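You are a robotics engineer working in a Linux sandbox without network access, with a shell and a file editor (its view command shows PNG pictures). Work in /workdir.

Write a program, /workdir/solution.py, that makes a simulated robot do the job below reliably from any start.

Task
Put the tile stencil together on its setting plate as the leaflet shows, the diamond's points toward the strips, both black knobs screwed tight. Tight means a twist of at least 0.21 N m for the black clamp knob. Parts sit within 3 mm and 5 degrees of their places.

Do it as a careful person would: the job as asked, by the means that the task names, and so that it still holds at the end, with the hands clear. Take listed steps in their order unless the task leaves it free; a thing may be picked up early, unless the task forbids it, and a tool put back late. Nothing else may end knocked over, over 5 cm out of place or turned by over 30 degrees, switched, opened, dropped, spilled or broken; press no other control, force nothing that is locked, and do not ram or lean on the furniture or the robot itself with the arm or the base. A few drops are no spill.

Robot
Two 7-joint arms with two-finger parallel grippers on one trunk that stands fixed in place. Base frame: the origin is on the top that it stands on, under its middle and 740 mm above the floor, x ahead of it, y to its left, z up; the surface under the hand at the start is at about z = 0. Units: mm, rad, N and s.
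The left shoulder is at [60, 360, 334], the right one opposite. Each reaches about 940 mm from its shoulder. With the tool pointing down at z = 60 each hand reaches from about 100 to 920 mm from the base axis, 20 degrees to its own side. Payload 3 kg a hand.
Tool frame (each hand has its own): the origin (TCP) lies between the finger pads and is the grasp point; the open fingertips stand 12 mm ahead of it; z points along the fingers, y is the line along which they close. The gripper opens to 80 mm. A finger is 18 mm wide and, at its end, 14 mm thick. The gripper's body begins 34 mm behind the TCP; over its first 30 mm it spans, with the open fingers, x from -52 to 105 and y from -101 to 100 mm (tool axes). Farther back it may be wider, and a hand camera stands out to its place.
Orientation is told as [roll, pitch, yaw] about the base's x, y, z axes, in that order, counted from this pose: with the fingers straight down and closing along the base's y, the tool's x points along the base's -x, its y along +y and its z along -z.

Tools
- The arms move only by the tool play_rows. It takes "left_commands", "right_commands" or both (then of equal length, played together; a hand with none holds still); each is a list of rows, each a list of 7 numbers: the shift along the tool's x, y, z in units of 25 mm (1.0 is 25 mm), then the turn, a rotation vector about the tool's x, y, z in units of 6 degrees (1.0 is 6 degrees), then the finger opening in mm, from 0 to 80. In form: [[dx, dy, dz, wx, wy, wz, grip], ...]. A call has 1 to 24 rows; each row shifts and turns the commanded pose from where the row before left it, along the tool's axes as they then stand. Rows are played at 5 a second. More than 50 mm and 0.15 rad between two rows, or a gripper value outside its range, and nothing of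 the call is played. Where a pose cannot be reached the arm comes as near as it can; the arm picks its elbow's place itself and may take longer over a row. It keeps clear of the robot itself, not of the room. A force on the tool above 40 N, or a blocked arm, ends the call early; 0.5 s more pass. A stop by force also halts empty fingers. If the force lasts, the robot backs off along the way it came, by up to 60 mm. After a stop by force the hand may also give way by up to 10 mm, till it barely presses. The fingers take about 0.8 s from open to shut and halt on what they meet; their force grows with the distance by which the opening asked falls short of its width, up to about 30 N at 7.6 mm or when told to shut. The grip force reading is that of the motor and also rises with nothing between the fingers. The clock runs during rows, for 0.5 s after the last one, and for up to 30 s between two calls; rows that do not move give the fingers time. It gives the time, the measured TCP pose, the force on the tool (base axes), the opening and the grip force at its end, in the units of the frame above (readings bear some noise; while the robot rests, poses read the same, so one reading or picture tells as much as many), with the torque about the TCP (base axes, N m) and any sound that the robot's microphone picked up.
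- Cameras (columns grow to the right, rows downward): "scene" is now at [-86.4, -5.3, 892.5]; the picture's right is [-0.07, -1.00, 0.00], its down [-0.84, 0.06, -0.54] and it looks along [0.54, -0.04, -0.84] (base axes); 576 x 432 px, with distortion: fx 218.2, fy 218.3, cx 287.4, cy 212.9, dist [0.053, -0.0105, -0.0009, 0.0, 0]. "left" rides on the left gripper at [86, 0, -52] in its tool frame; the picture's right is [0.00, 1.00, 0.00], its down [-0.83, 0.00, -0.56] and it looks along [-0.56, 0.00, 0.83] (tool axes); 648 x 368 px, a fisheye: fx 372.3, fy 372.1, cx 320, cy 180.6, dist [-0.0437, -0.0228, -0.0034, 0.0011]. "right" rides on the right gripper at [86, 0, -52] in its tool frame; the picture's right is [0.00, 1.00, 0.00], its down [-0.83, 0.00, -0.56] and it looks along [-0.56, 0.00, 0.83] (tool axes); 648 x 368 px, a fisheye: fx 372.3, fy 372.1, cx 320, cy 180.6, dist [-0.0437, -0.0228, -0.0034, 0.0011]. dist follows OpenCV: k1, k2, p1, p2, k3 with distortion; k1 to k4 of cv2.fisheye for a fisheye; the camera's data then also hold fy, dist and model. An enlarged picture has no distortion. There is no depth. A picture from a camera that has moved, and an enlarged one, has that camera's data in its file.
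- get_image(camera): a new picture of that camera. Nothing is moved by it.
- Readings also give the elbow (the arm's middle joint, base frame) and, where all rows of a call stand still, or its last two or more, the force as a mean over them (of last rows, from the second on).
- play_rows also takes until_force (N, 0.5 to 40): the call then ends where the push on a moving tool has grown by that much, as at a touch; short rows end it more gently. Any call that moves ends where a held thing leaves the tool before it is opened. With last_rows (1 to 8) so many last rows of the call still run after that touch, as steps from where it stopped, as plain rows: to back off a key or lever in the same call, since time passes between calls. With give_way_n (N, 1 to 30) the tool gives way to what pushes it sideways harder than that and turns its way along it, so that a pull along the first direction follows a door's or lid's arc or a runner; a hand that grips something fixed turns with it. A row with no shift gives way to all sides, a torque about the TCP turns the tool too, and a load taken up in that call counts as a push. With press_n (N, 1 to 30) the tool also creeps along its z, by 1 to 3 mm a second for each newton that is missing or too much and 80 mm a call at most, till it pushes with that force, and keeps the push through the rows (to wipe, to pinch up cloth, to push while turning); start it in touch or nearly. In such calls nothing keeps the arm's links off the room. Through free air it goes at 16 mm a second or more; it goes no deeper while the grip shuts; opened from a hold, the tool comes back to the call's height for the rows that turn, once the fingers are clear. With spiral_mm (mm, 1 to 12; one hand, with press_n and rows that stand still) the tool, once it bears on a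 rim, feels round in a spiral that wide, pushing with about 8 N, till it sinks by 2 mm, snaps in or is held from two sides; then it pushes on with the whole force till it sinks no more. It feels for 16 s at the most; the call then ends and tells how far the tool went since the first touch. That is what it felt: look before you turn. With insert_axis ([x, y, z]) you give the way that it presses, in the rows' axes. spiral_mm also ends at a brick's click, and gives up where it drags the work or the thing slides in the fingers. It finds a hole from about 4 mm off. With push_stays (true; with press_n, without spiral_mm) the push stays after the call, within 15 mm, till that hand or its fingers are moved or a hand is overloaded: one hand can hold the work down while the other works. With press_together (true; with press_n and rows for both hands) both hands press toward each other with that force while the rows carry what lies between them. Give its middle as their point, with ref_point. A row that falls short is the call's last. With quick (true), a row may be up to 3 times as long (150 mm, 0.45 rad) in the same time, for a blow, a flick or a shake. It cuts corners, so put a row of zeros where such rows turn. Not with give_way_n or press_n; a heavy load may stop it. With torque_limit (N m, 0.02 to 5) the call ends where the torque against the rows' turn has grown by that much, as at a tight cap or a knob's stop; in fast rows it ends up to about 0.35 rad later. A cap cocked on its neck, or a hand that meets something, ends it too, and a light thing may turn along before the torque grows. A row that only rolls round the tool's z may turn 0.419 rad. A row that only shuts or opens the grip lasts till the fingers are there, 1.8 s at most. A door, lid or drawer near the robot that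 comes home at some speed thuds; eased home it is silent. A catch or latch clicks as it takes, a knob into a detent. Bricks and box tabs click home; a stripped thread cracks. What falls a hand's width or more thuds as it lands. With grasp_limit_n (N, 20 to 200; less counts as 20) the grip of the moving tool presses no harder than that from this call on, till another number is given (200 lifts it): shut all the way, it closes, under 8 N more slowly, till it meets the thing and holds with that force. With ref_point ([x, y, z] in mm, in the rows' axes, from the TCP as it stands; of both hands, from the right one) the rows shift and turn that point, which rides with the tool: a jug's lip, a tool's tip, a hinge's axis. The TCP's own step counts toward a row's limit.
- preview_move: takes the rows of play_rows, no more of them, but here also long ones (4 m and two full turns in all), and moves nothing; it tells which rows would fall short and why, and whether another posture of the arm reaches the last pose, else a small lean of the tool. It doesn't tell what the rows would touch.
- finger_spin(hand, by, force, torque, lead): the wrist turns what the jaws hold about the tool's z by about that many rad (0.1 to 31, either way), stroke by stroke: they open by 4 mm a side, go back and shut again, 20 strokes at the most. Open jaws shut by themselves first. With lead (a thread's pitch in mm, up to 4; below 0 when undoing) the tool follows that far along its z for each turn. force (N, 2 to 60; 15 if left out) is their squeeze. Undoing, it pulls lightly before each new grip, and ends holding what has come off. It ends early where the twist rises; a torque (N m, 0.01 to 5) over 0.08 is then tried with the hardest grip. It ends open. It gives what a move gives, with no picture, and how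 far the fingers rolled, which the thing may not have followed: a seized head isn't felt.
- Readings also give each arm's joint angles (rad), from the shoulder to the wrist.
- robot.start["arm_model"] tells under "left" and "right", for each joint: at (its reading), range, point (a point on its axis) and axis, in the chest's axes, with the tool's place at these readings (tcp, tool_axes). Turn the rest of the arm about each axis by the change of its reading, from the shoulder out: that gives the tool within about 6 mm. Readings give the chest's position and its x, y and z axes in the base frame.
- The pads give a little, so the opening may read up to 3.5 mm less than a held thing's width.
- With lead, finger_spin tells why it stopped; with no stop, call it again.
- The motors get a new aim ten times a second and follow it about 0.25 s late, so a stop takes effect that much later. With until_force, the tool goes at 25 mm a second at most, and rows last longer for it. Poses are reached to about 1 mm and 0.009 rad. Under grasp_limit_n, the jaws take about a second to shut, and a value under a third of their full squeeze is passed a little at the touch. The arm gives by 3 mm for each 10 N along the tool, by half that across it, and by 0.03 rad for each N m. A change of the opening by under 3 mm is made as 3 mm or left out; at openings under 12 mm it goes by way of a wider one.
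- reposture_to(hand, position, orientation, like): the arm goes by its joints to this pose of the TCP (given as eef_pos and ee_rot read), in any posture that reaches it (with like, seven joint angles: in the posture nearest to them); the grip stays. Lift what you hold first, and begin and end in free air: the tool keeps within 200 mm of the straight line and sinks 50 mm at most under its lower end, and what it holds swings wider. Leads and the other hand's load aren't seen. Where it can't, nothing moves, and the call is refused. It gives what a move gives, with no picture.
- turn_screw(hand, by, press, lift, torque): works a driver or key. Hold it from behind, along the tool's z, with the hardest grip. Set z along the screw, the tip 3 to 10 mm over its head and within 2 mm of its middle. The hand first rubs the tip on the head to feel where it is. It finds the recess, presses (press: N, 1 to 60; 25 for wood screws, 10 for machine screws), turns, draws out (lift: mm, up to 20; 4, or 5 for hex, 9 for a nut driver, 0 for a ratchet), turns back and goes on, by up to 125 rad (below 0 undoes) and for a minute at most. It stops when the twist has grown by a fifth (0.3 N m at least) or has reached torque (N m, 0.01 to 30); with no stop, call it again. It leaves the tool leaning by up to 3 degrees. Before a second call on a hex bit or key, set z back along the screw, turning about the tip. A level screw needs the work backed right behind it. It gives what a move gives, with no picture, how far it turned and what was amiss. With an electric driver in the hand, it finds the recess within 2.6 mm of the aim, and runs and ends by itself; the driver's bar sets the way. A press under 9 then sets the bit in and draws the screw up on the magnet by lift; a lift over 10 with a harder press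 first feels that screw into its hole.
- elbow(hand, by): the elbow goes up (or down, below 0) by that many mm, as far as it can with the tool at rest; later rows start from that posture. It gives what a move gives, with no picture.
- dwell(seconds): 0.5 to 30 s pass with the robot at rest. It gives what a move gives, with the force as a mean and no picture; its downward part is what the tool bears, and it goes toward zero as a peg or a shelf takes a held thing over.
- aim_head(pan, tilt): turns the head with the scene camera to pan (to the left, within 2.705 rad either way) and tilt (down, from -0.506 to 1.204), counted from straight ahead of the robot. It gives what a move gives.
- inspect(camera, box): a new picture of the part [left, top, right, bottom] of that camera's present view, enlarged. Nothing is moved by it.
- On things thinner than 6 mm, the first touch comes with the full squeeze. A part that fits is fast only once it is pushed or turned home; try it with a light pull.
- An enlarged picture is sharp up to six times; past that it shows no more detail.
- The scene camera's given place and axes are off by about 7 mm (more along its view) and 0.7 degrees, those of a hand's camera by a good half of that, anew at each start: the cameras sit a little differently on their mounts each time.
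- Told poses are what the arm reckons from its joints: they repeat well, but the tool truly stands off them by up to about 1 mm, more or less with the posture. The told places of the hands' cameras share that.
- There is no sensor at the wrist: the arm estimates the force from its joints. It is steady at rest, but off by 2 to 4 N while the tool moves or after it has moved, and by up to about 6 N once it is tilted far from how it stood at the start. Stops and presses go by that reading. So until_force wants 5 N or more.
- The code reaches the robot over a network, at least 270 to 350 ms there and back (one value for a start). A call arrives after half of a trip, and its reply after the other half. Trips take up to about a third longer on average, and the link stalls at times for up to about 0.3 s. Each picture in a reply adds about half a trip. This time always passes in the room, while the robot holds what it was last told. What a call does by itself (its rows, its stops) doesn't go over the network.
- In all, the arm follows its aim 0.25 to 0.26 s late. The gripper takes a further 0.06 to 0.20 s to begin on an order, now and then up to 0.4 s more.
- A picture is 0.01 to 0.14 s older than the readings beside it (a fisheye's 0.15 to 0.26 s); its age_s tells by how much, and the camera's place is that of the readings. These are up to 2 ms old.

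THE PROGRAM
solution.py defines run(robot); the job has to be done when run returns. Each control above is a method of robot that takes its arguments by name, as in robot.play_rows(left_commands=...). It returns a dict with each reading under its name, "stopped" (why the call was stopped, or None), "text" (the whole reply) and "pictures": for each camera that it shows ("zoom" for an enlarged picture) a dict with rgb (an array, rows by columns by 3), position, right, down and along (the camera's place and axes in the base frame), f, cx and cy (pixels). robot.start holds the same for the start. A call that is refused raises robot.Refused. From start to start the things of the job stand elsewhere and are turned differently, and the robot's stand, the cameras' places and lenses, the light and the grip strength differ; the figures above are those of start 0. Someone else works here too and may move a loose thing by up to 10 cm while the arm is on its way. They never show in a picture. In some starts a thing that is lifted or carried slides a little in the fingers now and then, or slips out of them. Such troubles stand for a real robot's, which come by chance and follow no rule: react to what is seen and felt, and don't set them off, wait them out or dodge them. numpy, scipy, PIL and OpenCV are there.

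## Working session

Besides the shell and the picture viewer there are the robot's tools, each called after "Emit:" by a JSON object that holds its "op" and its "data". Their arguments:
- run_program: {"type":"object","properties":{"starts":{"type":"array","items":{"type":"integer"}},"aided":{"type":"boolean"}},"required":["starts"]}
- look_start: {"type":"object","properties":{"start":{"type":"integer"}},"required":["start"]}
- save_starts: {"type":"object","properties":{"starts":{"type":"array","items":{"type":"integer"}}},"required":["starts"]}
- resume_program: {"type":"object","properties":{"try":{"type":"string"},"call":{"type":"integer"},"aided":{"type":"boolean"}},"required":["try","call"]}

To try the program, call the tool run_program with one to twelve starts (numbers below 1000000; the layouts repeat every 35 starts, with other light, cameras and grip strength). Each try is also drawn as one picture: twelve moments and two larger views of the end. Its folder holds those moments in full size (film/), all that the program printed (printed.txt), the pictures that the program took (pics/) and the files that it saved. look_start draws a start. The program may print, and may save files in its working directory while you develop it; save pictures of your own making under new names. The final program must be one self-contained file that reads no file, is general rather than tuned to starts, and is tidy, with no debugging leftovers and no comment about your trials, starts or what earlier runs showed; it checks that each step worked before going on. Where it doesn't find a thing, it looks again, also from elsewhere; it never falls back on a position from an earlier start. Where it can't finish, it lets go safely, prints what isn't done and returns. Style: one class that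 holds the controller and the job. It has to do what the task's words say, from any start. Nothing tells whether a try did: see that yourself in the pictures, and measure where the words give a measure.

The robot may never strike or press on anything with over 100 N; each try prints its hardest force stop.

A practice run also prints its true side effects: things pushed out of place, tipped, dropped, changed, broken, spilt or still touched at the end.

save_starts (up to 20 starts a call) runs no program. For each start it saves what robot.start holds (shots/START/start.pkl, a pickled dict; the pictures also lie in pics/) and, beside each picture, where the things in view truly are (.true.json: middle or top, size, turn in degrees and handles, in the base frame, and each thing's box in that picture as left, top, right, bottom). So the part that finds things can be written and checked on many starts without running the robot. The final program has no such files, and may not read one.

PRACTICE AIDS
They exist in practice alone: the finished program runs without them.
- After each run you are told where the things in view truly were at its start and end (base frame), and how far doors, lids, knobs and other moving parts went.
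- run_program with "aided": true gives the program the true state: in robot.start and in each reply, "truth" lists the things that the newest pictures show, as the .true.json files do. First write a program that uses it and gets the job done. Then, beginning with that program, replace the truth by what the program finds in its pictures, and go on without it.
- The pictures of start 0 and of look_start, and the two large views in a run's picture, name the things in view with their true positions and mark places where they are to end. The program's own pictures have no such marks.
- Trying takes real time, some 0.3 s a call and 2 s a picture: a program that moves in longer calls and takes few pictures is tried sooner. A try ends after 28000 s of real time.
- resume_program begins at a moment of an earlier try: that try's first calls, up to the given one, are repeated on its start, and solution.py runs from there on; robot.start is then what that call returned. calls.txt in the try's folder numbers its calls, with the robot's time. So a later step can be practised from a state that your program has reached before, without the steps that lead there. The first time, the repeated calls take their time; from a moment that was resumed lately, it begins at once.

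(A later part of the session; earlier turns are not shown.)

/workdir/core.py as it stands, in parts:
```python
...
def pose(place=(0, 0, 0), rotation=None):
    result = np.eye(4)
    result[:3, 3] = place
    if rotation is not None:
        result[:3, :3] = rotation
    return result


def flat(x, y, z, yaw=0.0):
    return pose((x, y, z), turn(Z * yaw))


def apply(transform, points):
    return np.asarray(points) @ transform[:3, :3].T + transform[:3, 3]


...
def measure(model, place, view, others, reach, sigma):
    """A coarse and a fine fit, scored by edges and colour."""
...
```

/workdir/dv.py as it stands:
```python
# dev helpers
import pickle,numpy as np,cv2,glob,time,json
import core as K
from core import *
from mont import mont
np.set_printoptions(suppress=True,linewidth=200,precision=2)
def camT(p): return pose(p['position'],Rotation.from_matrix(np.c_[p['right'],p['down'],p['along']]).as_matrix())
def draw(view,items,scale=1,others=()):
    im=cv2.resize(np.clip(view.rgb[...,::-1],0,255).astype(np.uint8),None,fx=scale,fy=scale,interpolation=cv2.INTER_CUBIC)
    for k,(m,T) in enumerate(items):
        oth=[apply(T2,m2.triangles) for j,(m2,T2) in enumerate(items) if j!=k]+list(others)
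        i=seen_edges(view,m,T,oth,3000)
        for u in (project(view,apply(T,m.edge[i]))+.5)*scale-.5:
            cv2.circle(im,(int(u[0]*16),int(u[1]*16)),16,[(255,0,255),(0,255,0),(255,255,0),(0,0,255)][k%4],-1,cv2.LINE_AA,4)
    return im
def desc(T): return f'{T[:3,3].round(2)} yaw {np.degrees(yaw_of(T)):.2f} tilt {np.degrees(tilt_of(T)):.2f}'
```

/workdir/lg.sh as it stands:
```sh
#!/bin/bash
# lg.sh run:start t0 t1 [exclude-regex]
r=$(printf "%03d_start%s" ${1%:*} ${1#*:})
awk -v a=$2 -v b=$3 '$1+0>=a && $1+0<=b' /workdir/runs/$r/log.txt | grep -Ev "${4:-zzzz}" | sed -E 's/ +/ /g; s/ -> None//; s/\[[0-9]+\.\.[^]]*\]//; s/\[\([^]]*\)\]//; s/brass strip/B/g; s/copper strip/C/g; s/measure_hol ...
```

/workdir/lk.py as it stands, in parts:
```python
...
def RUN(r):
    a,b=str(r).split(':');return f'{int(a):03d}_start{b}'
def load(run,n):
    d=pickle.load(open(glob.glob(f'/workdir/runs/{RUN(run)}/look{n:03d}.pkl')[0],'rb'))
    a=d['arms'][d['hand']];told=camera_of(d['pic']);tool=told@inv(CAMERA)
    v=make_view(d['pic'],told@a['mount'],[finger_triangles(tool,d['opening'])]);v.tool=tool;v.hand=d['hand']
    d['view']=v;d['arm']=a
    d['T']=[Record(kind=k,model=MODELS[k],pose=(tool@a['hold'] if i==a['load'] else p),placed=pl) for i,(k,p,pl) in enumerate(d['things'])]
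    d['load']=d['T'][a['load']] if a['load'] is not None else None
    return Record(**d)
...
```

Emit:
{"op": "run_program", "data": {"starts": [52,59,48,44,35,38,40,58], "aided": true}}

```text
start 52: the program ran to its end; ended at 1294 s after 567 calls; force stops 1, the hardest at 40 N; side effects: none; picture: runs/015_start52/film.png
truly, at the start (base frame, mm): setting plate middle [354.0, 122.0, 19.0], turned 180.0 degrees; stencil frame middle [428.0, -215.0, 31.0], turned -90.0 degrees; brass strip middle [248.0, 315.0, 23.0], turned -90.0 degrees; copper strip middle [303.0, 315.0, 23.0], turned -90.0 degrees; brass strip middle [413.0, 315.0, 23.0], turned -90.0 degrees; copper strip middle [358.0, 315.0, 23.0], turned -90.0 degrees; brass ring middle [154.0, -146.0, 11.0], turned -75.0 degrees; brass ring middle [303.0, -192.0, 23.0], turned -90.0 degrees; brass ring middle [231.0, -120.0, 23.0], turned -90.0 degrees; brass ring middle [231.0, -192.0, 23.0], turned -90.0 degrees; copper diamond middle [174.0, -333.0, 17.0], turned 94.0 degrees; stencil handle middle [485.0, 340.0, 37.0], turned 103.0 degrees; black clamp knob middle [143.0, -254.0, 10.0], turned -169.0 degrees; black clamp knob middle [244.0, -248.0, 22.0], turned -165.0 degrees; stencil leaflet middle [635.0, 50.0, 133.0], turned -90.0 degrees; stencil ware board middle [353.0, 50.0, 10.0], turned -90.0 degrees
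truly, at the end (base frame, mm): setting plate middle [354.0, 122.0, 19.0], turned 180.0 degrees; stencil frame middle [354.0, 122.0, 37.0], turned 89.0 degrees; brass strip middle [378.0, 122.0, 29.0], turned -91.0 degrees; copper strip middle [354.0, 98.0, 29.0], turned 179.0 degrees; brass strip middle [330.0, 122.0, 29.0], turned -91.0 degrees; copper strip middle [354.0, 146.0, 29.0], turned -1.0 degrees; brass ring middle [402.0, 73.0, 29.0], turned 99.0 degrees; brass ring middle [306.0, 171.0, 29.0], turned -99.0 degrees; brass ring middle [403.0, 170.0, 29.0], turned -128.0 degrees; brass ring middle [305.0, 74.0, 29.0], turned -121.0 degrees; copper diamond middle [354.0, 122.0, 29.0], turned 135.0 degrees; stencil handle middle [353.0, 122.0, 65.0], turned -91.0 degrees; black clamp knob middle [352.0, 34.0, 53.0], turned -99.0 degrees; black clamp knob middle [355.0, 210.0, 53.0], turned -97.0 degrees
Setback: the frame would not go in
Setback: the frame would not go in
Setback: the copper strip has slid in the fingers
Setback: the copper strip has slid in the fingers

start 59: the program ran to its end; ended at 505 s after 262 calls; force stops 0; side effects: none; picture: runs/015_start59/film.png
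truly, at the start (base frame, mm): setting plate middle [383.0, 128.0, 19.0], turned -2.0 degrees; stencil frame middle [459.0, -180.0, 31.0], turned 179.0 degrees; brass strip middle [248.0, 415.0, 23.0], turned -90.0 degrees; copper strip middle [303.0, 415.0, 23.0], turned -90.0 degrees; brass strip middle [413.0, 415.0, 23.0], turned -90.0 degrees; copper strip middle [358.0, 415.0, 23.0], turned -90.0 degrees; brass ring middle [303.0, -20.0, 23.0], turned -90.0 degrees; brass ring middle [135.0, -80.0, 11.0], turned -125.0 degrees; brass ring middle [208.0, -16.0, 23.0], turned 165.0 degrees; brass ring middle [298.0, -101.0, 23.0], turned 141.0 degrees; copper diamond middle [137.0, -185.0, 11.0], turned -62.0 degrees; stencil handle middle [478.0, 415.0, 37.0], turned -90.0 degrees; black clamp knob middle [168.0, -236.0, 13.0], turned -99.0 degrees; black clamp knob middle [310.0, -258.0, 22.0], turned 102.0 degrees; stencil leaflet middle [637.0, 166.0, 133.0], turned -90.0 degrees; stencil ware board middle [353.0, 150.0, 10.0], turned -90.0 degrees
truly, at the end (base frame, mm): setting plate middle [383.0, 128.0, 19.0], turned -2.0 degrees; stencil frame middle [383.0, 129.0, 37.0], turned -92.0 degrees; brass strip middle [407.0, 128.0, 29.0], turned 88.0 degrees; copper strip middle [330.0, 414.0, 14.0], turned -94.0 degrees; brass strip middle [359.0, 129.0, 29.0], turned -92.0 degrees; copper strip middle [384.0, 153.0, 29.0], turned -2.0 degrees; brass ring middle [303.0, -20.0, 23.0], turned -90.0 degrees; brass ring middle [135.0, -80.0, 11.0], turned -125.0 degrees; brass ring middle [208.0, -16.0, 23.0], turned 165.0 degrees; brass ring middle [298.0, -101.0, 23.0], turned 141.0 degrees; copper diamond middle [137.0, -185.0, 11.0], turned -62.0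 degrees; stencil handle middle [478.0, 415.0, 37.0], turned -90.0 degrees; black clamp knob middle [168.0, -236.0, 13.0], turned -99.0 degrees; black clamp knob middle [310.0, -258.0, 22.0], turned 102.0 degrees
Setback: the left arm did not get through: stopped in row 4 (left hand): the held thing left the tool; the commanded pose is now the measured one
Setback: found no way to take the copper strip
Setback: found no way to take the copper strip
Setback: found no way to take the copper strip
Setback: found no way to take the copper strip
Setback: found no way to take the copper strip
Setback: found no way to take the copper strip
Setback: found no way to take the copper strip
Setback: found no way to take the copper strip
Setback: found no way to take the copper strip
Setback: found no way to take the copper strip
Setback: found no way to take the copper strip
Not done: 1 x copper strip
Not done: 4 x ring
Not done: 1 x diamond
Not done: 1 x handle
Not done: 2 x knob

start 48: the program ran to its end; ended at 1497 s after 625 calls; force stops 0; side effects: none; picture: runs/015_start48/film.png
truly, at the start (base frame, mm): setting plate middle [399.0, 46.0, 19.0], turned -4.0 degrees; stencil frame middle [428.0, -215.0, 31.0], turned -90.0 degrees; brass strip middle [248.0, 315.0, 23.0], turned -90.0 degrees; copper strip middle [303.0, 315.0, 23.0], turned -90.0 degrees; brass strip middle [413.0, 315.0, 23.0], turned -90.0 degrees; copper strip middle [358.0, 315.0, 23.0], turned -90.0 degrees; brass ring middle [154.0, -156.0, 11.0], turned -142.0 degrees; brass ring middle [303.0, -192.0, 23.0], turned -90.0 degrees; brass ring middle [298.0, -121.0, 23.0], turned 48.0 degrees; brass ring middle [245.0, -217.0, 23.0], turned -92.0 degrees; copper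 diamond middle [307.0, -276.0, 23.0], turned -22.0 degrees; stencil handle middle [544.0, 347.0, 35.0], turned 10.0 degrees; black clamp knob middle [207.0, -308.0, 22.0], turned -104.0 degrees; black clamp knob middle [207.0, -381.0, 11.0], turned 138.0 degrees; stencil leaflet middle [635.0, 50.0, 133.0], turned -90.0 degrees; stencil ware board middle [353.0, 50.0, 10.0], turned -90.0 degrees
truly, at the end (base frame, mm): setting plate middle [399.0, 46.0, 19.0], turned -4.0 degrees; stencil frame middle [399.0, 46.0, 37.0], turned -94.0 degrees; brass strip middle [423.0, 45.0, 29.0], turned -94.0 degrees; copper strip middle [397.0, 22.0, 29.0], turned 176.0 degrees; brass strip middle [375.0, 48.0, 29.0], turned -94.0 degrees; copper strip middle [401.0, 70.0, 29.0], turned -4.0 degrees; brass ring middle [354.0, 97.0, 29.0], turned 11.0 degrees; brass ring middle [444.0, -6.0, 29.0], turned -88.0 degrees; brass ring middle [347.0, 1.0, 29.0], turned 78.0 degrees; brass ring middle [450.0, 91.0, 29.0], turned -93.0 degrees; copper diamond middle [399.0, 46.0, 29.0], turned -139.0 degrees; stencil handle middle [398.0, 47.0, 65.0], turned 86.0 degrees; black clamp knob middle [405.0, 134.0, 53.0], turned 38.0 degrees; black clamp knob middle [392.0, -42.0, 53.0], turned -107.0 degrees
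Setback: the right arm did not get through: stopped in row 4 (right hand): the held thing left the tool; the commanded pose is now the measured one
Setback: the copper strip has slid in the fingers
Setback: the copper strip has slid in the fingers
Setback: the left arm did not get through: stopped in row 8 (left hand): the held thing left the tool; the commanded pose is now the measured one
Setback: the ring is not where it was
Setback: the fingers missed the ring
Setback: the left arm did not get through: stopped in row 7 (left hand): the held thing left the tool; the commanded pose is now the measured one
Setback: the left arm did not get through: stopped in row 4 (left hand): the held thing left the tool; the commanded pose is now the measured one

start 44: the program ran to its end; ended at 966 s after 385 calls; force stops 0; side effects: none; picture: runs/015_start44/film.png
truly, at the start (base frame, mm): setting plate middle [406.0, 183.0, 19.0], turned 97.0 degrees; stencil frame middle [464.0, -194.0, 31.0], turned 98.0 degrees; brass strip middle [248.0, 415.0, 23.0], turned -90.0 degrees; copper strip middle [303.0, 415.0, 23.0], turned -90.0 degrees; brass strip middle [413.0, 415.0, 23.0], turned -90.0 degrees; copper strip middle [358.0, 415.0, 23.0], turned -90.0 degrees; brass ring middle [282.0, 22.0, 23.0], turned -72.0 degrees; brass ring middle [150.0, -112.0, 11.0], turned 108.0 degrees; brass ring middle [138.0, 16.0, 11.0], turned 89.0 degrees; brass ring middle [283.0, -86.0, 23.0], turned -26.0 degrees; copper diamond middle [309.0, -231.0, 23.0], turned 27.0 degrees; stencil handle middle [531.0, 465.0, 35.0], turned -56.0 degrees; black clamp knob middle [160.0, -174.0, 10.0], turned -56.0 degrees; black clamp knob middle [162.0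, -273.0, 10.0], turned 28.0 degrees; stencil leaflet middle [640.0, 145.0, 133.0], turned -90.0 degrees; stencil ware board middle [353.0, 150.0, 10.0], turned -90.0 degrees
truly, at the end (base frame, mm): setting plate middle [406.0, 183.0, 19.0], turned 97.0 degrees; stencil frame middle [406.0, 183.0, 37.0], turned 96.0 degrees; brass strip middle [382.0, 181.0, 29.0], turned 97.0 degrees; copper strip middle [403.0, 207.0, 29.0], turned -173.0 degrees; brass strip middle [430.0, 186.0, 29.0], turned -83.0 degrees; copper strip middle [409.0, 159.0, 29.0], turned 7.0 degrees; brass ring middle [364.0, 130.0, 29.0], turned -60.0 degrees; brass ring middle [448.0, 237.0, 29.0], turned 136.0 degrees; brass ring middle [352.0, 226.0, 29.0], turned 119.0 degrees; brass ring middle [460.0, 141.0, 29.0], turned -18.0 degrees; copper diamond middle [406.0, 184.0, 29.0], turned 52.0 degrees; stencil handle middle [406.0, 184.0, 65.0], turned 96.0 degrees; black clamp knob middle [416.0, 96.0, 53.0], turned 81.0 degrees; black clamp knob middle [396.0, 271.0, 53.0], turned 135.0 degrees

start 35: the program ran to its end; ended at 1036 s after 413 calls; force stops 0; side effects: none; picture: runs/015_start35/film.png
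truly, at the start (base frame, mm): setting plate middle [385.0, 156.0, 19.0], turned -10.0 degrees; stencil frame middle [460.0, -216.0, 30.0], turned -12.0 degrees; brass strip middle [248.0, 415.0, 23.0], turned -90.0 degrees; copper strip middle [303.0, 415.0, 23.0], turned -90.0 degrees; brass strip middle [413.0, 415.0, 23.0], turned -90.0 degrees; copper strip middle [358.0, 415.0, 23.0], turned -90.0 degrees; brass ring middle [239.0, -85.0, 23.0], turned -23.0 degrees; brass ring middle [303.0, -92.0, 23.0], turned -90.0 degrees; brass ring middle [249.0, -20.0, 23.0], turned -94.0 degrees; brass ring middle [159.0, -33.0, 11.0], turned 54.0 degrees; copper diamond middle [165.0, -142.0, 17.0], turned 44.0 degrees; stencil handle middle [559.0, 431.0, 33.0], turned 18.0 degrees; black clamp knob middle [184.0, -279.0, 11.0], turned -112.0 degrees; black clamp knob middle [242.0, -170.0, 22.0], turned -172.0 degrees; stencil leaflet middle [639.0, 156.0, 133.0], turned -92.0 degrees; stencil ware board middle [353.0, 150.0, 10.0], turned -90.0 degrees
truly, at the end (base frame, mm): setting plate middle [384.0, 156.0, 19.0], turned -10.0 degrees; stencil frame middle [384.0, 156.0, 37.0], turned 79.0 degrees; brass strip middle [408.0, 152.0, 29.0], turned 80.0 degrees; copper strip middle [380.0, 132.0, 29.0], turned 170.0 degrees; brass strip middle [361.0, 160.0, 29.0], turned -100.0 degrees; copper strip middle [389.0, 180.0, 29.0], turned -10.0 degrees; brass ring middle [440.0, 195.0, 29.0], turned 31.0 degrees; brass ring middle [346.0, 212.0, 29.0], turned -76.0 degrees; brass ring middle [328.0, 117.0, 29.0], turned -87.0 degrees; brass ring middle [423.0, 100.0, 29.0], turned -133.0 degrees; copper diamond middle [384.0, 156.0, 29.0], turned -145.0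 degrees; stencil handle middle [384.0, 155.0, 65.0], turned -101.0 degrees; black clamp knob middle [368.0, 69.0, 53.0], turned 15.0 degrees; black clamp knob middle [401.0, 242.0, 53.0], turned -24.0 degrees
Setback: the fingers missed the diamond
Setback: the fingers met something on the way to the knob

start 38: the program ran to its end; ended at 1196 s after 461 calls; force stops 1, the hardest at 40 N; side effects: none; picture: runs/015_start38/film.png
truly, at the start (base frame, mm): setting plate middle [353.0, 100.0, 19.0], turned -90.0 degrees; stencil frame middle [386.0, -319.0, 31.0], turned 97.0 degrees; brass strip middle [248.0, 365.0, 23.0], turned -90.0 degrees; copper strip middle [303.0, 365.0, 23.0], turned -90.0 degrees; brass strip middle [413.0, 365.0, 23.0], turned -90.0 degrees; copper strip middle [358.0, 365.0, 23.0], turned -90.0 degrees; brass ring middle [271.0, -49.0, 23.0], turned -146.0 degrees; brass ring middle [303.0, -142.0, 23.0], turned -90.0 degrees; brass ring middle [196.0, -41.0, 23.0], turned 173.0 degrees; brass ring middle [217.0, -149.0, 23.0], turned -47.0 degrees; copper diamond middle [249.0, -243.0, 23.0], turned 122.0 degrees; stencil handle middle [513.0, 441.0, 37.0], turned -92.0 degrees; black clamp knob middle [141.0, -239.0, 10.0], turned 94.0 degrees; black clamp knob middle [212.0, -304.0, 22.0], turned -123.0 degrees; stencil leaflet middle [643.0, 115.0, 133.0], turned -89.0 degrees; stencil ware board middle [353.0, 100.0, 10.0], turned -90.0 degrees
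truly, at the end (base frame, mm): setting plate middle [353.0, 100.0, 19.0], turned -90.0 degrees; stencil frame middle [353.0, 100.0, 37.0], turned 90.0 degrees; brass strip middle [329.0, 100.0, 29.0], turned -90.0 degrees; copper strip middle [353.0, 124.0, 29.0], turned 180.0 degrees; brass strip middle [377.0, 100.0, 29.0], turned -90.0 degrees; copper strip middle [353.0, 76.0, 29.0], turned 0.0 degrees; brass ring middle [401.0, 52.0, 29.0], turned 156.0 degrees; brass ring middle [401.0, 148.0, 29.0], turned -97.0 degrees; brass ring middle [305.0, 52.0, 29.0], turned 171.0 degrees; brass ring middle [304.0, 148.0, 29.0], turned -67.0 degrees; copper diamond middle [354.0, 100.0, 29.0], turned 45.0 degrees; stencil handle middle [352.0, 100.0, 65.0], turned 90.0 degrees; black clamp knob middle [353.0, 188.0, 53.0], turned 126.0 degrees; black clamp knob middle [353.0, 12.0, 53.0], turned 11.0 degrees
Setback: the copper strip has slid in the fingers
Setback: the fingers missed the diamond

start 40: the program ran to its end; ended at 1217 s after 512 calls; force stops 0; side effects: none; picture: runs/015_start40/film.png
truly, at the start (base frame, mm): setting plate middle [397.0, 19.0, 19.0], turned 11.0 degrees; stencil frame middle [428.0, -215.0, 31.0], turned -90.0 degrees; brass strip middle [248.0, 315.0, 23.0], turned -90.0 degrees; copper strip middle [303.0, 315.0, 23.0], turned -90.0 degrees; brass strip middle [413.0, 315.0, 23.0], turned -90.0 degrees; copper strip middle [358.0, 315.0, 23.0], turned -90.0 degrees; brass ring middle [232.0, -98.0, 23.0], turned 161.0 degrees; brass ring middle [227.0, -183.0, 23.0], turned -65.0 degrees; brass ring middle [153.0, -197.0, 11.0], turned -132.0 degrees; brass ring middle [143.0, -99.0, 11.0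], turned -153.0 degrees; copper diamond middle [295.0, -265.0, 23.0], turned 150.0 degrees; stencil handle middle [475.0, 392.0, 37.0], turned 107.0 degrees; black clamp knob middle [171.0, -265.0, 10.0], turned 102.0 degrees; black clamp knob middle [218.0, -274.0, 22.0], turned 12.0 degrees; stencil leaflet middle [635.0, 50.0, 133.0], turned -90.0 degrees; stencil ware board middle [353.0, 50.0, 10.0], turned -90.0 degrees
truly, at the end (base frame, mm): setting plate middle [396.0, 19.0, 19.0], turned 11.0 degrees; stencil frame middle [396.0, 19.0, 37.0], turned -79.0 degrees; brass strip middle [420.0, 24.0, 29.0], turned -79.0 degrees; copper strip middle [392.0, 43.0, 29.0], turned 11.0 degrees; brass strip middle [373.0, 15.0, 29.0], turned -79.0 degrees; copper strip middle [401.0, -4.0, 29.0], turned 11.0 degrees; brass ring middle [340.0, 57.0, 29.0], turned 3.0 degrees; brass ring middle [358.0, -37.0, 29.0], turned -96.0 degrees; brass ring middle [453.0, -18.0, 29.0], turned 26.0 degrees; brass ring middle [434.0, 76.0, 29.0], turned -129.0 degrees; copper diamond middle [397.0, 19.0, 29.0], turned 56.0 degrees; stencil handle middle [396.0, 19.0, 65.0], turned -79.0 degrees; black clamp knob middle [380.0, 106.0, 53.0], turned -99.0 degrees; black clamp knob middle [413.0, -67.0, 53.0], turned 123.0 degrees
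Setback: the frame would not go in
Setback: the frame would not go in

start 58: the program ran to its end; ended at 152 s after 76 calls; force stops 0; side effects: none; picture: runs/015_start58/film.png
truly, at the start (base frame, mm): setting plate middle [337.0, 161.0, 19.0], turned 71.0 degrees; stencil frame middle [464.0, -185.0, 31.0], turned -93.0 degrees; brass strip middle [248.0, 415.0, 23.0], turned -90.0 degrees; copper strip middle [303.0, 415.0, 23.0], turned -90.0 degrees; brass strip middle [413.0, 415.0, 23.0], turned -90.0 degrees; copper strip middle [358.0, 415.0, 23.0], turned -90.0 degrees; brass ring middle [303.0, -20.0, 23.0], turned -90.0 degrees; brass ring middle [303.0, -92.0, 23.0], turned -90.0 degrees; brass ring middle [158.0, -40.0, 11.0], turned 33.0 degrees; brass ring middle [169.0, -113.0, 17.0], turned -17.0 degrees; copper diamond middle [303.0, -165.0, 23.0], turned -62.0 degrees; stencil handle middle [476.0, 480.0, 37.0], turned -111.0 degrees; black clamp knob middle [245.0, -281.0, 13.0], turned 97.0 degrees; black clamp knob middle [221.0, -217.0, 22.0], turned 80.0 degrees; stencil leaflet middle [647.0, 166.0, 133.0], turned -90.0 degrees; stencil ware board middle [353.0, 150.0, 10.0], turned -90.0 degrees
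truly, at the end (base frame, mm): setting plate middle [337.0, 161.0, 19.0], turned 71.0 degrees; stencil frame middle [464.0, -185.0, 31.0], turned -93.0 degrees; brass strip middle [248.0, 415.0, 23.0], turned -90.0 degrees; copper strip middle [303.0, 415.0, 23.0], turned -90.0 degrees; brass strip middle [413.0, 415.0, 23.0], turned -90.0 degrees; copper strip middle [358.0, 415.0, 23.0], turned -90.0 degrees; brass ring middle [303.0, -20.0, 23.0], turned -90.0 degrees; brass ring middle [303.0, -92.0, 23.0], turned -90.0 degrees; brass ring middle [158.0, -40.0, 11.0], turned 33.0 degrees; brass ring middle [169.0, -113.0, 17.0], turned -17.0 degrees; copper diamond middle [303.0, -165.0, 23.0], turned -62.0 degrees; stencil handle middle [476.0, 480.0, 37.0], turned -111.0 degrees; black clamp knob middle [245.0, -281.0, 13.0], turned 97.0 degrees; black clamp knob middle [221.0, -217.0, 22.0], turned 80.0 degrees
Setback: the left camera did not see the setting plate
Setback: the left camera did not see the setting plate
Setback: the left camera did not see the setting plate
Setback: the left camera did not see the setting plate
Not done: 1 x frame
Not done: 2 x brass strip
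Not done: 2 x copper strip
Not done: 4 x ring
Not done: 1 x diamond
Not done: 1 x handle
Not done: 2 x knob
```

```bash
cd /workdir; cp core.py old/core_015.py; ./lg.sh 15:58 0 70 | head -40; python3 lk.py 15:58 a 3 0.6 1o 2o 3o 4o 5o 6o
```

```text
 0.0 find_bench 
 6.8 reposture left [-2.3 -0.2 0. 1. 0. 1.8 0. ] 
 14.4 reposture right [-2.3 -0.2 0. 1. 0. 1.8 0. ] 
 15.9 calibrate left
 15.9 travel left (229.0,226.2,178.9 y141.6 t162.8) -> False 
 15.9 travel left (342.6,274.4,178.9 y84.3 t162.8) -> False 
 24.4 reposture left [ 0.2 -0.45 0. 2.4 0. 1.19 0.2 ] 
 28.9 travel left (333.6,183.4,152.0 y84.3 t180.0) -> True 
 28.9 look left -> view1 call 13 q[ 0.61 -0.3 -0.05 2.96 -0.03 0.48 -1.08] F[0.1, 0.5, 0.2] 
 33.4 travel left (322.2,152.4,128.7 y141.6 t174.3) -> True 
 33.4 look left -> view2 call 16 q[ 0.51 -0.15 0.17 2.87 0.05 0.52 -0.03] F[-1.0, 1.8, 1.8] 
 33.4 travel left (199.6,155.4,136.5 y176.0 t151.4) -> False 
 39.6 travel left (302.2,121.5,152.0 y-138.1 t180.0) -> True 
 39.6 look left -> view3 call 20 q[ 0.41 -0.27 0.43 2.91 0.24 0.5 1.34] F[-0.6, 1.8, 1.6] 
 39.6 travel left (234.1,60.5,178.9 y-138.1 t162.8) -> False 
 39.6 travel left (336.2,41.3,160.2 y-86.6 t162.8) -> False 
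 39.6 travel left (278.9,266.5,136.5 y113.0 t151.4) -> False 
 39.6 calibrate RAISED Setback('the left camera did not see the setting plate')
 39.6 find_bench RAISED Setback('the left camera did not see the setting plate')
 39.6 find_bench 
 49.1 reposture left [-2.3 -0.2 0. 1. 0. 1.8 0. ] 
 50.5 calibrate left
 50.5 travel left (229.5,226.2,178.5 y141.7 t162.8) -> False 
 50.5 travel left (343.0,274.6,178.5 y84.4 t162.8) -> False 
 59.0 reposture left [ 0.2 -0.45 0. 2.4 0. 1.19 0.2 ] 
 63.5 travel left (334.1,183.6,151.7 y84.4 t180.0) -> True 
 63.5 look left -> view4 call 31 q[ 0.61 -0.3 -0.05 2.96 -0.02 0.48 -1.08] F[-0.4, -0.2, 1.3] 
 68.0 travel left (322.8,152.6,128.4 y141.7 t174.3) -> True 
 68.0 look left -> view5 call 34 q[ 0.51 -0.15 0.17 2.86 0.05 0.53 -0.04] F[-0.5, 1.4, 1.6] 
 68.0 travel left (200.2,155.4,136.2 y176.1 t151.4) -> False 
```

View /workdir/v/a.png

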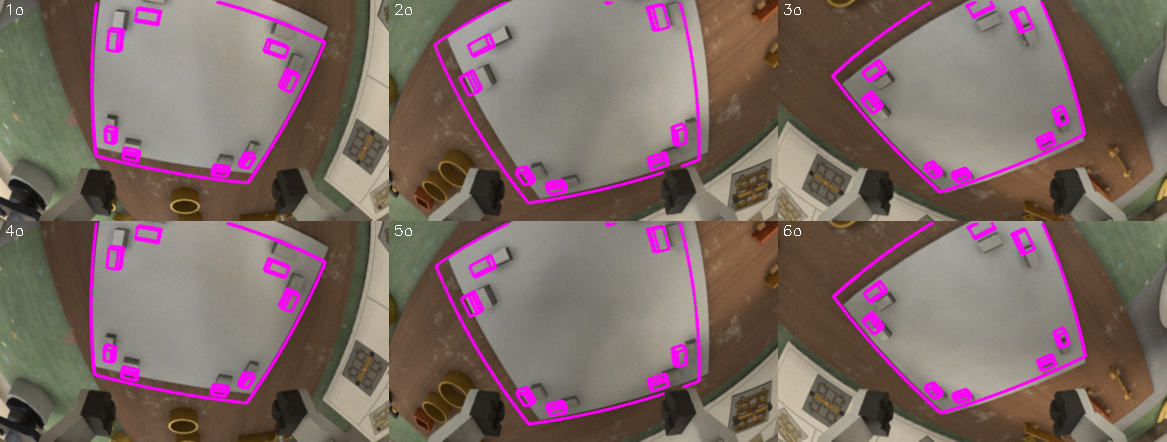

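```bash
cd /workdir && grep -n "RAISED\|^.*# [0-9]* .*force" runs/015_start{52,40,38,35}/log.txt | grep -v "install RAISED\|line_up RAISED\|play_rows.*grown\|push on" | sed -E 's/ +/ /g; s/runs.015_start//; s/log.txt:[0-9]+://' | cut -c1-190; ./lg.sh 15:40 100 175 "travel|reposture" | head -48
```

```text
52/ 143.4 insert RAISED Setback('the frame would not go in')
52/ 149.2 # 86 play_rows stopped in row 8 (right hand): the force on the tool changed by as much as was asked; the commanded pose now l | 
52/ 204.4 insert RAISED Setback('the frame would not go in')
52/ 210.1 # 132 play_rows stopped in row 8 (right hand): the force on the tool changed by as much as was asked; the commanded pose now l | 
52/ 278.7 # 165 play_rows stopped in row 3 (right hand): the force on the tool changed by as much as was asked; the commanded pose now l | 
52/ 337.7 # 204 play_rows stopped in row 8 (right hand): the force on the tool changed by as much as was asked; the commanded pose now l | 
52/ 387.3 measure_hold RAISED Setback('the copper strip has slid in the fingers')
52/ 387.3 take RAISED Setback('the copper strip has slid in the fingers')
52/ 394.2 # 243 play_rows stopped in row 8 (right hand): the force on the tool changed by as much as was asked; the commanded pose now l | 
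52/ 461.5 measure_hold RAISED Setback('the copper strip has slid in the fingers')
52/ 461.5 insert RAISED Setback('the copper strip has slid in the fingers')
52/ 468.1 # 290 play_rows stopped in row 8 (right hand): the force on the tool changed by as much as was asked; the commanded pose now l | 
52/ 740.9 # 427 play_rows stopped in row 8 (right hand): the force on the tool changed by as much as was asked; the commanded pose now l | 
52/ 885.0 # 501 play_rows stopped in row 4 (left hand): the force on the tool changed by as much as was asked; the commanded pose now li | 
52/ 887.1 # 502 finger_spin the force on the tool passed its limit at 40 N (the readings are from after the stop); the commanded pose is n | [('stops so far', '1, the hardest at 40 N'), ('fi
52/1091.6 # 535 play_rows stopped in row 8 (left hand): the force on the tool changed by as much as was asked; the commanded pose now li | 
52/1124.2 # 555 play_rows stopped in row 4 (left hand): the force on the tool changed by as much as was asked; the commanded pose now li | 
40/ 154.3 insert RAISED Setback('the frame would not go in')
40/ 161.1 # 91 play_rows stopped in row 8 (right hand): the force on the tool changed by as much as was asked; the commanded pose now l | 
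40/ 220.9 insert RAISED Setback('the frame would not go in')
40/ 227.5 # 138 play_rows stopped in row 8 (right hand): the force on the tool changed by as much as was asked; the commanded pose now l | 
40/ 383.4 # 218 play_rows stopped in row 8 (right hand): the force on the tool changed by as much as was asked; the commanded pose now l | 
40/ 807.3 # 451 play_rows stopped in row 8 (left hand): the force on the tool changed by as much as was asked; the commanded pose now li | 
40/ 841.4 # 470 play_rows stopped in row 4 (left hand): the force on the tool changed by as much as was asked; the commanded pose now li | 
40/1044.0 # 501 play_rows stopped in row 4 (left hand): the force on the tool changed by as much as was asked; the commanded pose now li | 
38/ 210.7 # 109 play_rows stopped in row 8 (left hand): the force on the tool changed by as much as was asked; the commanded pose now li | 
38/ 280.3 # 155 play_rows stopped in row 5 (left hand): the force on the tool changed by as much as was asked; the commanded pose now li | 
38/ 331.7 measure_hold RAISED Setback('the copper strip has slid in the fingers')
38/ 331.7 take RAISED Setback('the copper strip has slid in the fingers')
38/ 339.2 # 187 play_rows stopped in row 8 (right hand): the force on the tool changed by as much as was asked; the commanded pose now l | 
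38/ 554.7 take RAISED Setback('the fingers missed the diamond')
38/ 672.4 # 389 play_rows stopped in row 4 (left hand): the force on the tool changed by as much as was asked; the commanded pose now li | 
38/ 891.5 # 411 play_rows stopped in row 8 (left hand): the force on the tool changed by as much as was asked; the commanded pose now li | 
38/ 976.8 # 430 play_rows stopped in row 8 (right hand): the force on the tool passed its limit at 40 N (the readings are from after the | 
38/1011.8 # 451 play_rows stopped in row 4 (right hand): the force on the tool changed by as much as was asked; the commanded pose now l | 
35/ 469.6 take RAISED Setback('the fingers missed the diamond')
35/ 576.5 take RAISED Setback('the fingers met something on the way to the knob')
35/ 612.6 # 355 play_rows stopped in row 4 (left hand): the force on the tool changed by as much as was asked; the commanded pose now li | 
35/ 821.5 # 380 play_rows stopped in row 8 (left hand): the force on the tool changed by as much as was asked; the commanded pose now li | 
35/ 859.0 # 402 play_rows stopped in row 4 (left hand): the force on the tool changed by as much as was asked; the commanded pose now li | 
 105.4 look right -> view12 call 51 q[ 0.95 0.24 -0.58 2.52 0.33 0.43 -1.49] F[-2.1, 1.5, 0.5] 
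 105.4 observe frame(428.2,-214.5,12.4 y90.0 t0.2) view12 25 -> True frame(428.3,-215.0,12.1 y90.1 t0.2) n11 met 0.64 col 0.99 sh 0.79 
 105.4 = examine -> frame(428.3,-215.0,12.1 y90.1 t0.2) 
 105.4 approach frame(428.3,-215.0,12.1 y90.1 t0.2) 
 110.0 = approach -> plan[right frame(428.3,-215.0,12.1 y90.1 t0.2) tool(501.3,-214.8,28.0 y-89.9 t179.8) grasp(0.0,-73.0,16.0 y180.0 t180.0)] 
 110.0 take plan[right frame(428.3,-215.0,12.1 y90.1 t0.2) tool(501.3,-214.8,28.0 y-89.9 t179.8) grasp(0.0,-73.0,16.0 y180.0 t180.0)]
 113.6 feel right (501.3,-214.8,28.0 y-89.9 t179.8) -> 0.34 at(501.3,-214.8,28.0 y-89.9 t179.9) F[0.2, 0.6, 0.0] 
 115.5 set_grip right 0.00 -> 3.70 
 118.0 look right -> view13 call 59 q[ 0.59 0.29 -0.24 2.51 0.18 0.36 -1.38] F[-0.1, -1.2, -5.4] 
 118.0 mh view13 hold(0.6,73.0,15.9 y179.9 t179.8) world(428.3,-216.0,61.1 y90.2 t0.1) n1 met 0.66 col 0.97 sh 0.32 
 118.0 insert right 
 122.7 line_up right (0.0,0.0,6.0 y90.0 t0.0)
 122.7 look right -> view14 call 62 q[ 0.85 0.52 -0.08 2.13 0.08 0.5 -1.05] F[0.0, 0.5, -6.1] 
 122.7 mh view14 hold(0.5,73.0,16.0 y180.0 t179.8) world(397.8,20.2,46.4 y101.0 t0.2) n1 met 0.69 col 0.91 sh 0.33 
 122.7 mb view14 -> True plate(397.1,19.0,12.3 y11.1 t0.1) n1 met 0.70 col 0.54 sh 0.57 
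 125.2 look right -> view15 call 64 q[ 0.85 0.56 -0.07 2.13 0.09 0.47 -1.05] F[-0.3, 1.2, -4.7] 
 125.2 mh view15 hold(0.6,73.0,16.0 y179.9 t179.8) world(397.1,19.4,28.7 y101.0 t0.2) n1 met 0.68 col 0.92 sh 0.33 
 125.2 mb view15 -> False plate(397.1,19.0,12.3 y11.1 t0.1) n1 met 0.53 col 0.34 sh 0.50 
 128.2 look right -> view16 call 66 q[ 0.89 0.32 -0.12 2.15 0.06 0.68 -1.03] F[-1.6, -0.6, -3.8] 
 128.2 = line_up -> False 
 131.5 line_up right (0.0,0.0,6.0 y90.0 t0.0)
 131.5 look right -> view17 call 69 q[ 0.86 0.51 -0.09 2.14 0.08 0.5 -1.04] F[-1.7, -0.4, -5.5] 
 131.5 mh view17 hold(0.5,73.0,16.0 y180.0 t179.7) world(396.8,18.5,46.6 y101.0 t0.3) n1 met 0.69 col 0.91 sh 0.33 
 131.5 mb view17 -> True plate(396.9,18.9,12.3 y11.1 t0.1) n1 met 0.68 col 0.56 sh 0.58 
 133.9 look right -> view18 call 71 q[ 0.85 0.56 -0.07 2.13 0.09 0.46 -1.06] F[-1.9, -0.3, -3.9] 
 133.9 mh view18 hold(0.6,73.0,16.0 y179.9 t179.7) world(397.3,18.6,28.5 y101.0 t0.2) n1 met 0.67 col 0.91 sh 0.33 
 133.9 mb view18 -> False plate(396.9,18.9,12.3 y11.1 t0.1) n1 met 0.57 col 0.34 sh 0.51 
 137.0 look right -> view19 call 73 q[ 0.85 0.31 -0.08 2.15 0.04 0.68 -1.02] F[-0.4, 0.5, -4.9] 
 137.0 = line_up -> False 
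 140.2 line_up right (0.0,0.0,6.0 y90.0 t0.0)
 140.2 look right -> view20 call 76 q[ 0.87 0.52 -0.09 2.14 0.08 0.5 -1.05] F[0.5, -1.0, -5.4] 
 140.2 mh view20 hold(0.5,73.0,16.0 y179.9 t179.7) world(397.0,19.0,46.2 y101.0 t0.2) n1 met 0.69 col 0.91 sh 0.33 
 140.2 mb view20 -> True plate(397.1,19.1,12.5 y11.1 t0.1) n1 met 0.67 col 0.57 sh 0.57 
 142.6 look right -> view21 call 78 q[ 0.86 0.56 -0.09 2.13 0.09 0.47 -1.05] F[-1.3, -0.8, -4.9] 
 142.6 mh view21 hold(0.5,73.0,16.0 y180.0 t179.7) world(397.5,18.8,29.3 y101.0 t0.2) n1 met 0.68 col 0.91 sh 0.33 
 142.6 mb view21 -> False plate(397.1,19.1,12.5 y11.1 t0.1) n1 met 0.60 col 0.33 sh 0.50 
 145.7 look right -> view22 call 80 q[ 0.86 0.31 -0.09 2.15 0.04 0.68 -1.02] F[-0.5, 1.0, -6.0] 
 145.7 = line_up -> False 
 148.9 line_up right (0.0,0.0,6.0 y90.0 t0.0)
 148.9 look right -> view23 call 83 q[ 0.87 0.52 -0.09 2.14 0.09 0.5 -1.06] F[-0.1, -1.2, -4.5] 
 148.9 mh view23 hold(0.5,73.0,16.1 y180.0 t179.7) world(397.1,19.3,46.6 y101.4 t0.1) n1 met 0.69 col 0.91 sh 0.33 
 148.9 mb view23 -> True plate(396.9,18.9,12.5 y11.0 t0.1) n1 met 0.70 col 0.55 sh 0.57 
 151.3 look right -> view24 call 85 q[ 0.86 0.56 -0.09 2.13 0.09 0.47 -1.06] F[1.1, 0.2, -3.7] 
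 151.3 mh view24 hold(0.5,73.0,16.1 y180.0 t179.7) world(397.0,18.1,28.8 y101.4 t0.1) n1 met 0.68 col 0.92 sh 0.33 
 151.3 mb view24 -> False plate(396.9,18.9,12.5 y11.0 t0.1) n1 met 0.56 col 0.34 sh 0.50 
 154.3 look right -> view25 call 87 q[ 0.86 0.31 -0.09 2.15 0.04 0.68 -1.02] F[-0.8, 0.7, -6.2] 
 154.3 = line_up -> False 
 154.3 insert RAISED Setback('the frame would not go in')
```

```bash
cd /workdir && export OMP_NUM_THREADS=1 OPENBLAS_NUM_THREADS=1; cat > t9.py <<'E'
from lk import *
import re
rng=np.random.default_rng(0)
for kind in ('plate','frame'):
  true=[];false=[]
  for run in sys.argv[1:]:
    log=open(f'runs/{RUN(run)}/log.txt').read()
    L=re.findall(r'measure_base '+kind+r'\([^)]*\) view(\d+) -> \w+ .*?met ([\d.]+) col ([\d.]+) sh ([\d.]+)',log)
    true+=[tuple(map(float,x[1:])) for x in L]
    for x in L[::max(1,len(L)//6)]:
        d=load(run,int(x[0]));b=next(t for t in d.T if t.kind==kind)
        for r in (7,12,24,48,70):
            a=rng.uniform(0,6.28);S=flat(r*np.cos(a),r*np.sin(a),0)
            oth=[apply((S if t.placed else np.eye(4))@t.pose,t.model.triangles) for t in d.T if t is not b and t.kind!='board']
            f=measure(b.model,S@b.pose,d.view,oth,3,(3,3,.5,.003,.003,.03))
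            if norm(f.pose[:3,3]-b.pose[:3,3])>2: false.append((f.met,f.colour,f.score,r))
  true=np.array(true);false=np.array(false)
  print(kind,len(true),'true met',np.quantile(true[:,0],(0,.02,.1,.5)),'col',np.quantile(true[:,1],(0,.02,.1,.5)),'sh',np.quantile(true[:,2],(0,.02,.1,.5)))
  print('  false met',np.quantile(false[:,0],(.5,.9,.98,1)),'score',np.quantile(false[:,2],(.5,.9,.98,1)),false[np.argsort(-false[:,0])[:4]].round(2).tolist())
E
timeout 500 python3 t9.py 15:52 15:59 15:48 15:44 15:35 15:38 15:40
```

```text
plate 61 true met [0.53 0.53 0.56 0.66] col [0.32 0.33 0.34 0.53] sh [0.45 0.45 0.48 0.53]
  false met [0.13 0.32 0.48 0.61] score [0.09 0.25 0.43 0.61] [[0.61, 0.84, 0.61, 7.0], [0.51, 0.88, 0.51, 12.0], [0.49, 0.89, 0.49, 7.0], [0.48, 0.52, 0.31, 7.0]]
frame 331 true met [0.5  0.5  0.58 0.64] col [0.69 0.79 0.82 0.89] sh [0.15 0.22 0.29 0.54]
  false met [0.17 0.35 0.47 0.52] score [0.09 0.29 0.46 0.51] [[0.52, 0.68, 0.44, 7.0], [0.51, 0.82, 0.51, 7.0], [0.48, 0.76, 0.45, 7.0], [0.47, 0.85, 0.33, 7.0]]
```

```bash
cd /workdir && ./lg.sh 15:52 876 925 "travel|reposture|^ *[0-9.]* m[bh] " | W=260 cut -c1-230 | tail -32; grep "# 502" runs/015_start52/log.txt | cut -c1-500; echo; ./lg.sh 15:38 960 990 "reposture|^ *[0-9.]* m[bh] " | tail -20
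```

```text
 876.2 look left -> view115 call 495 q[ 0.89 0.67 0.41 1.87 -0.4 0.69 -0.23] F[-2.4, -0.2, -1.3] 
 876.2 mh view115 hold(0.1,0.3,18.5 y165.0 t179.9) world(245.5,-247.6,62.8 y-86.1 t0.2) n1 met 0.85 col 0.95 sh 0.66 
 876.2 insert left 
 882.6 line_up left (88.0,0.0,26.0 y-75.0 t0.0)
 882.6 look left -> view116 call 498 q[ 0.36 -0.04 0.11 2.93 0. 0.25 0.46] F[-2.3, -0.2, -0.9] 
 882.6 mh view116 hold(0.4,0.2,18.4 y165.0 t179.5) world(356.0,209.2,76.1 y14.4 t0.3) n1 met 0.70 col 0.96 sh 0.66 
 882.6 mb view116 -> True frame(355.7,122.4,18.8 y89.5 t0.2) n1 met 0.67 col 0.84 sh 0.29 
 885.0 look left -> view117 call 500 q[ 0.35 0.03 0.11 2.93 -0.02 0.17 0.47] F[-1.9, 0.2, -1.2] 
 885.0 mh view117 hold(0.4,0.2,18.3 y165.0 t179.4) world(356.2,210.3,59.3 y14.5 t0.5) n1 met 0.71 col 0.96 sh 0.66 
 885.0 mb view117 -> True frame(355.8,122.3,18.6 y89.5 t0.2) n1 met 0.66 col 0.80 sh 0.25 
 885.0 = line_up -> True 
 885.0 # 501 play_rows stopped in row 4 (left hand): the force on the tool changed by as much as was asked; the commanded pose now li | 
 887.1 feel left (356.7,210.1,62.8 y179.5 t179.3) -> 6.98 at(355.4,209.9,69.7 y179.4 t179.4) F[-1.9, -0.6, -0.1] 
 887.1 = insert -> True 
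 887.1 screw left knob(356.5,210.4,44.5 y14.5 t0.2)
 887.1 # 502 finger_spin the force on the tool passed its limit at 40 N (the readings are from after the stop); the commanded pose is n | 
 896.6 set_grip left 40.50 -> 40.60 
 898.4 confirm knob(356.5,210.4,44.5 y14.5 t0.2)  left (355.4,209.9,69.7 y179.4 t179.4)
 909.6 look left -> view118 call 509 q[-2.28 0.28 2.68 2.94 -0.3 0.46 0.68] F[-1.6, -0.8, -0.7] 
 909.6 mb view118 -> True frame(355.5,122.8,18.1 y89.5 t0.2) n1 met 0.67 col 0.86 sh 0.42 
 909.6 measure_in_seat knob(356.5,210.4,44.5 y14.5 t0.2)  view118 -> there True h5.4 tw0.0 scores 0.67 0.71 0.71 0.71 0.72 0.28 sh0.73 
 909.6 tighten left knob(356.2,211.0,49.3 y12.9 t0.2) (356.2,210.9,44.0 y14.5 t0.2)
 917.7 feel left (356.2,210.9,68.3 y180.0 t180.0) -> 0.57 at(356.2,210.9,68.3 y180.0 t180.0) F[-1.7, -0.7, -0.7] 
 917.7 screw left knob(356.2,211.0,49.3 y12.9 t0.2)
 917.7 # 514 finger_spin None | 
 887.1     # 502 finger_spin the force on the tool passed its limit at 40 N (the readings are from after the stop); the commanded pose is n |  [('stops so far', '1, the hardest at 40 N'), ('fingers rolled', 3.718), ('strokes', 2)]

 962.4 = approach -> plan[right knob(350.1,-180.1,17.9 y-90.6 t54.9) tool(350.2,-165.2,30.2 y-90.6 t140.1) grasp(1.6,-0.0,19.3 y-0.0 t165.0)] [12.1s]
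 962.4 take plan[right knob(350.1,-180.1,17.9 y-90.6 t54.9) tool(350.2,-165.2,30.2 y-90.6 t140.1) grasp(1.6,-0.0,19.3 y-0.0 t165.0)]
 966.1 feel right (350.2,-165.2,30.2 y-90.6 t140.1) -> 1.16 at(350.2,-165.2,30.2 y-90.6 t140.1) F[-0.5, 1.7, -1.1] 
 967.9 set_grip right 0.00 -> 25.40 
 970.3 look right -> view94 call 426 q[ 0.48 0.32 0.33 2.45 -0.64 1.06 -0.22] F[-2.2, 1.6, -0.9] 
 970.3 mh view94 hold(5.2,0.0,18.3 y0.0 t164.5) world(350.2,-157.7,60.7 y-90.5 t55.5) n1 met 0.65 col 0.98 sh 0.67 
 970.3 insert right 
 970.3 = insert -> False 
 970.3 put_down right
 976.8 travel right (353.7,-198.8,56.1 y0.1 t164.5)  -> True 
 976.8 # 430 play_rows stopped in row 8 (right hand): the force on the tool passed its limit at 40 N (the readings are from after the | 
 979.3 feel right (353.7,-198.8,26.1 y0.1 t164.5) 6.00 -> 5.43 at(353.7,-198.7,31.5 y-0.2 t164.6) F[-1.8, 1.3, 0.5] 
 980.9 set_grip right 38.40 -> 38.30 
 982.7 install knob 
 982.7 examine knob 
 986.9 travel right (353.7,-198.9,106.9 y-1.1 t179.8) -> True 
 986.9 look right -> view95 call 436 q[-0.18 -0.12 0.75 2.92 0.26 0.31 -2.8 ] F[0.4, 0.9, 1.3] 
 986.9 observe knob(353.8,-198.6,12.4 y58.9 t0.2) view95 25 -> True knob(352.8,-198.2,12.0 y119.6 t0.2) n11 met 0.70 col 0.98 sh 0.73 
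 986.9 = examine -> knob(352.8,-198.2,12.0 y119.6 t0.2) [1.3s]
 986.9 approach knob(352.8,-198.2,12.0 y119.6 t0.2) 
```

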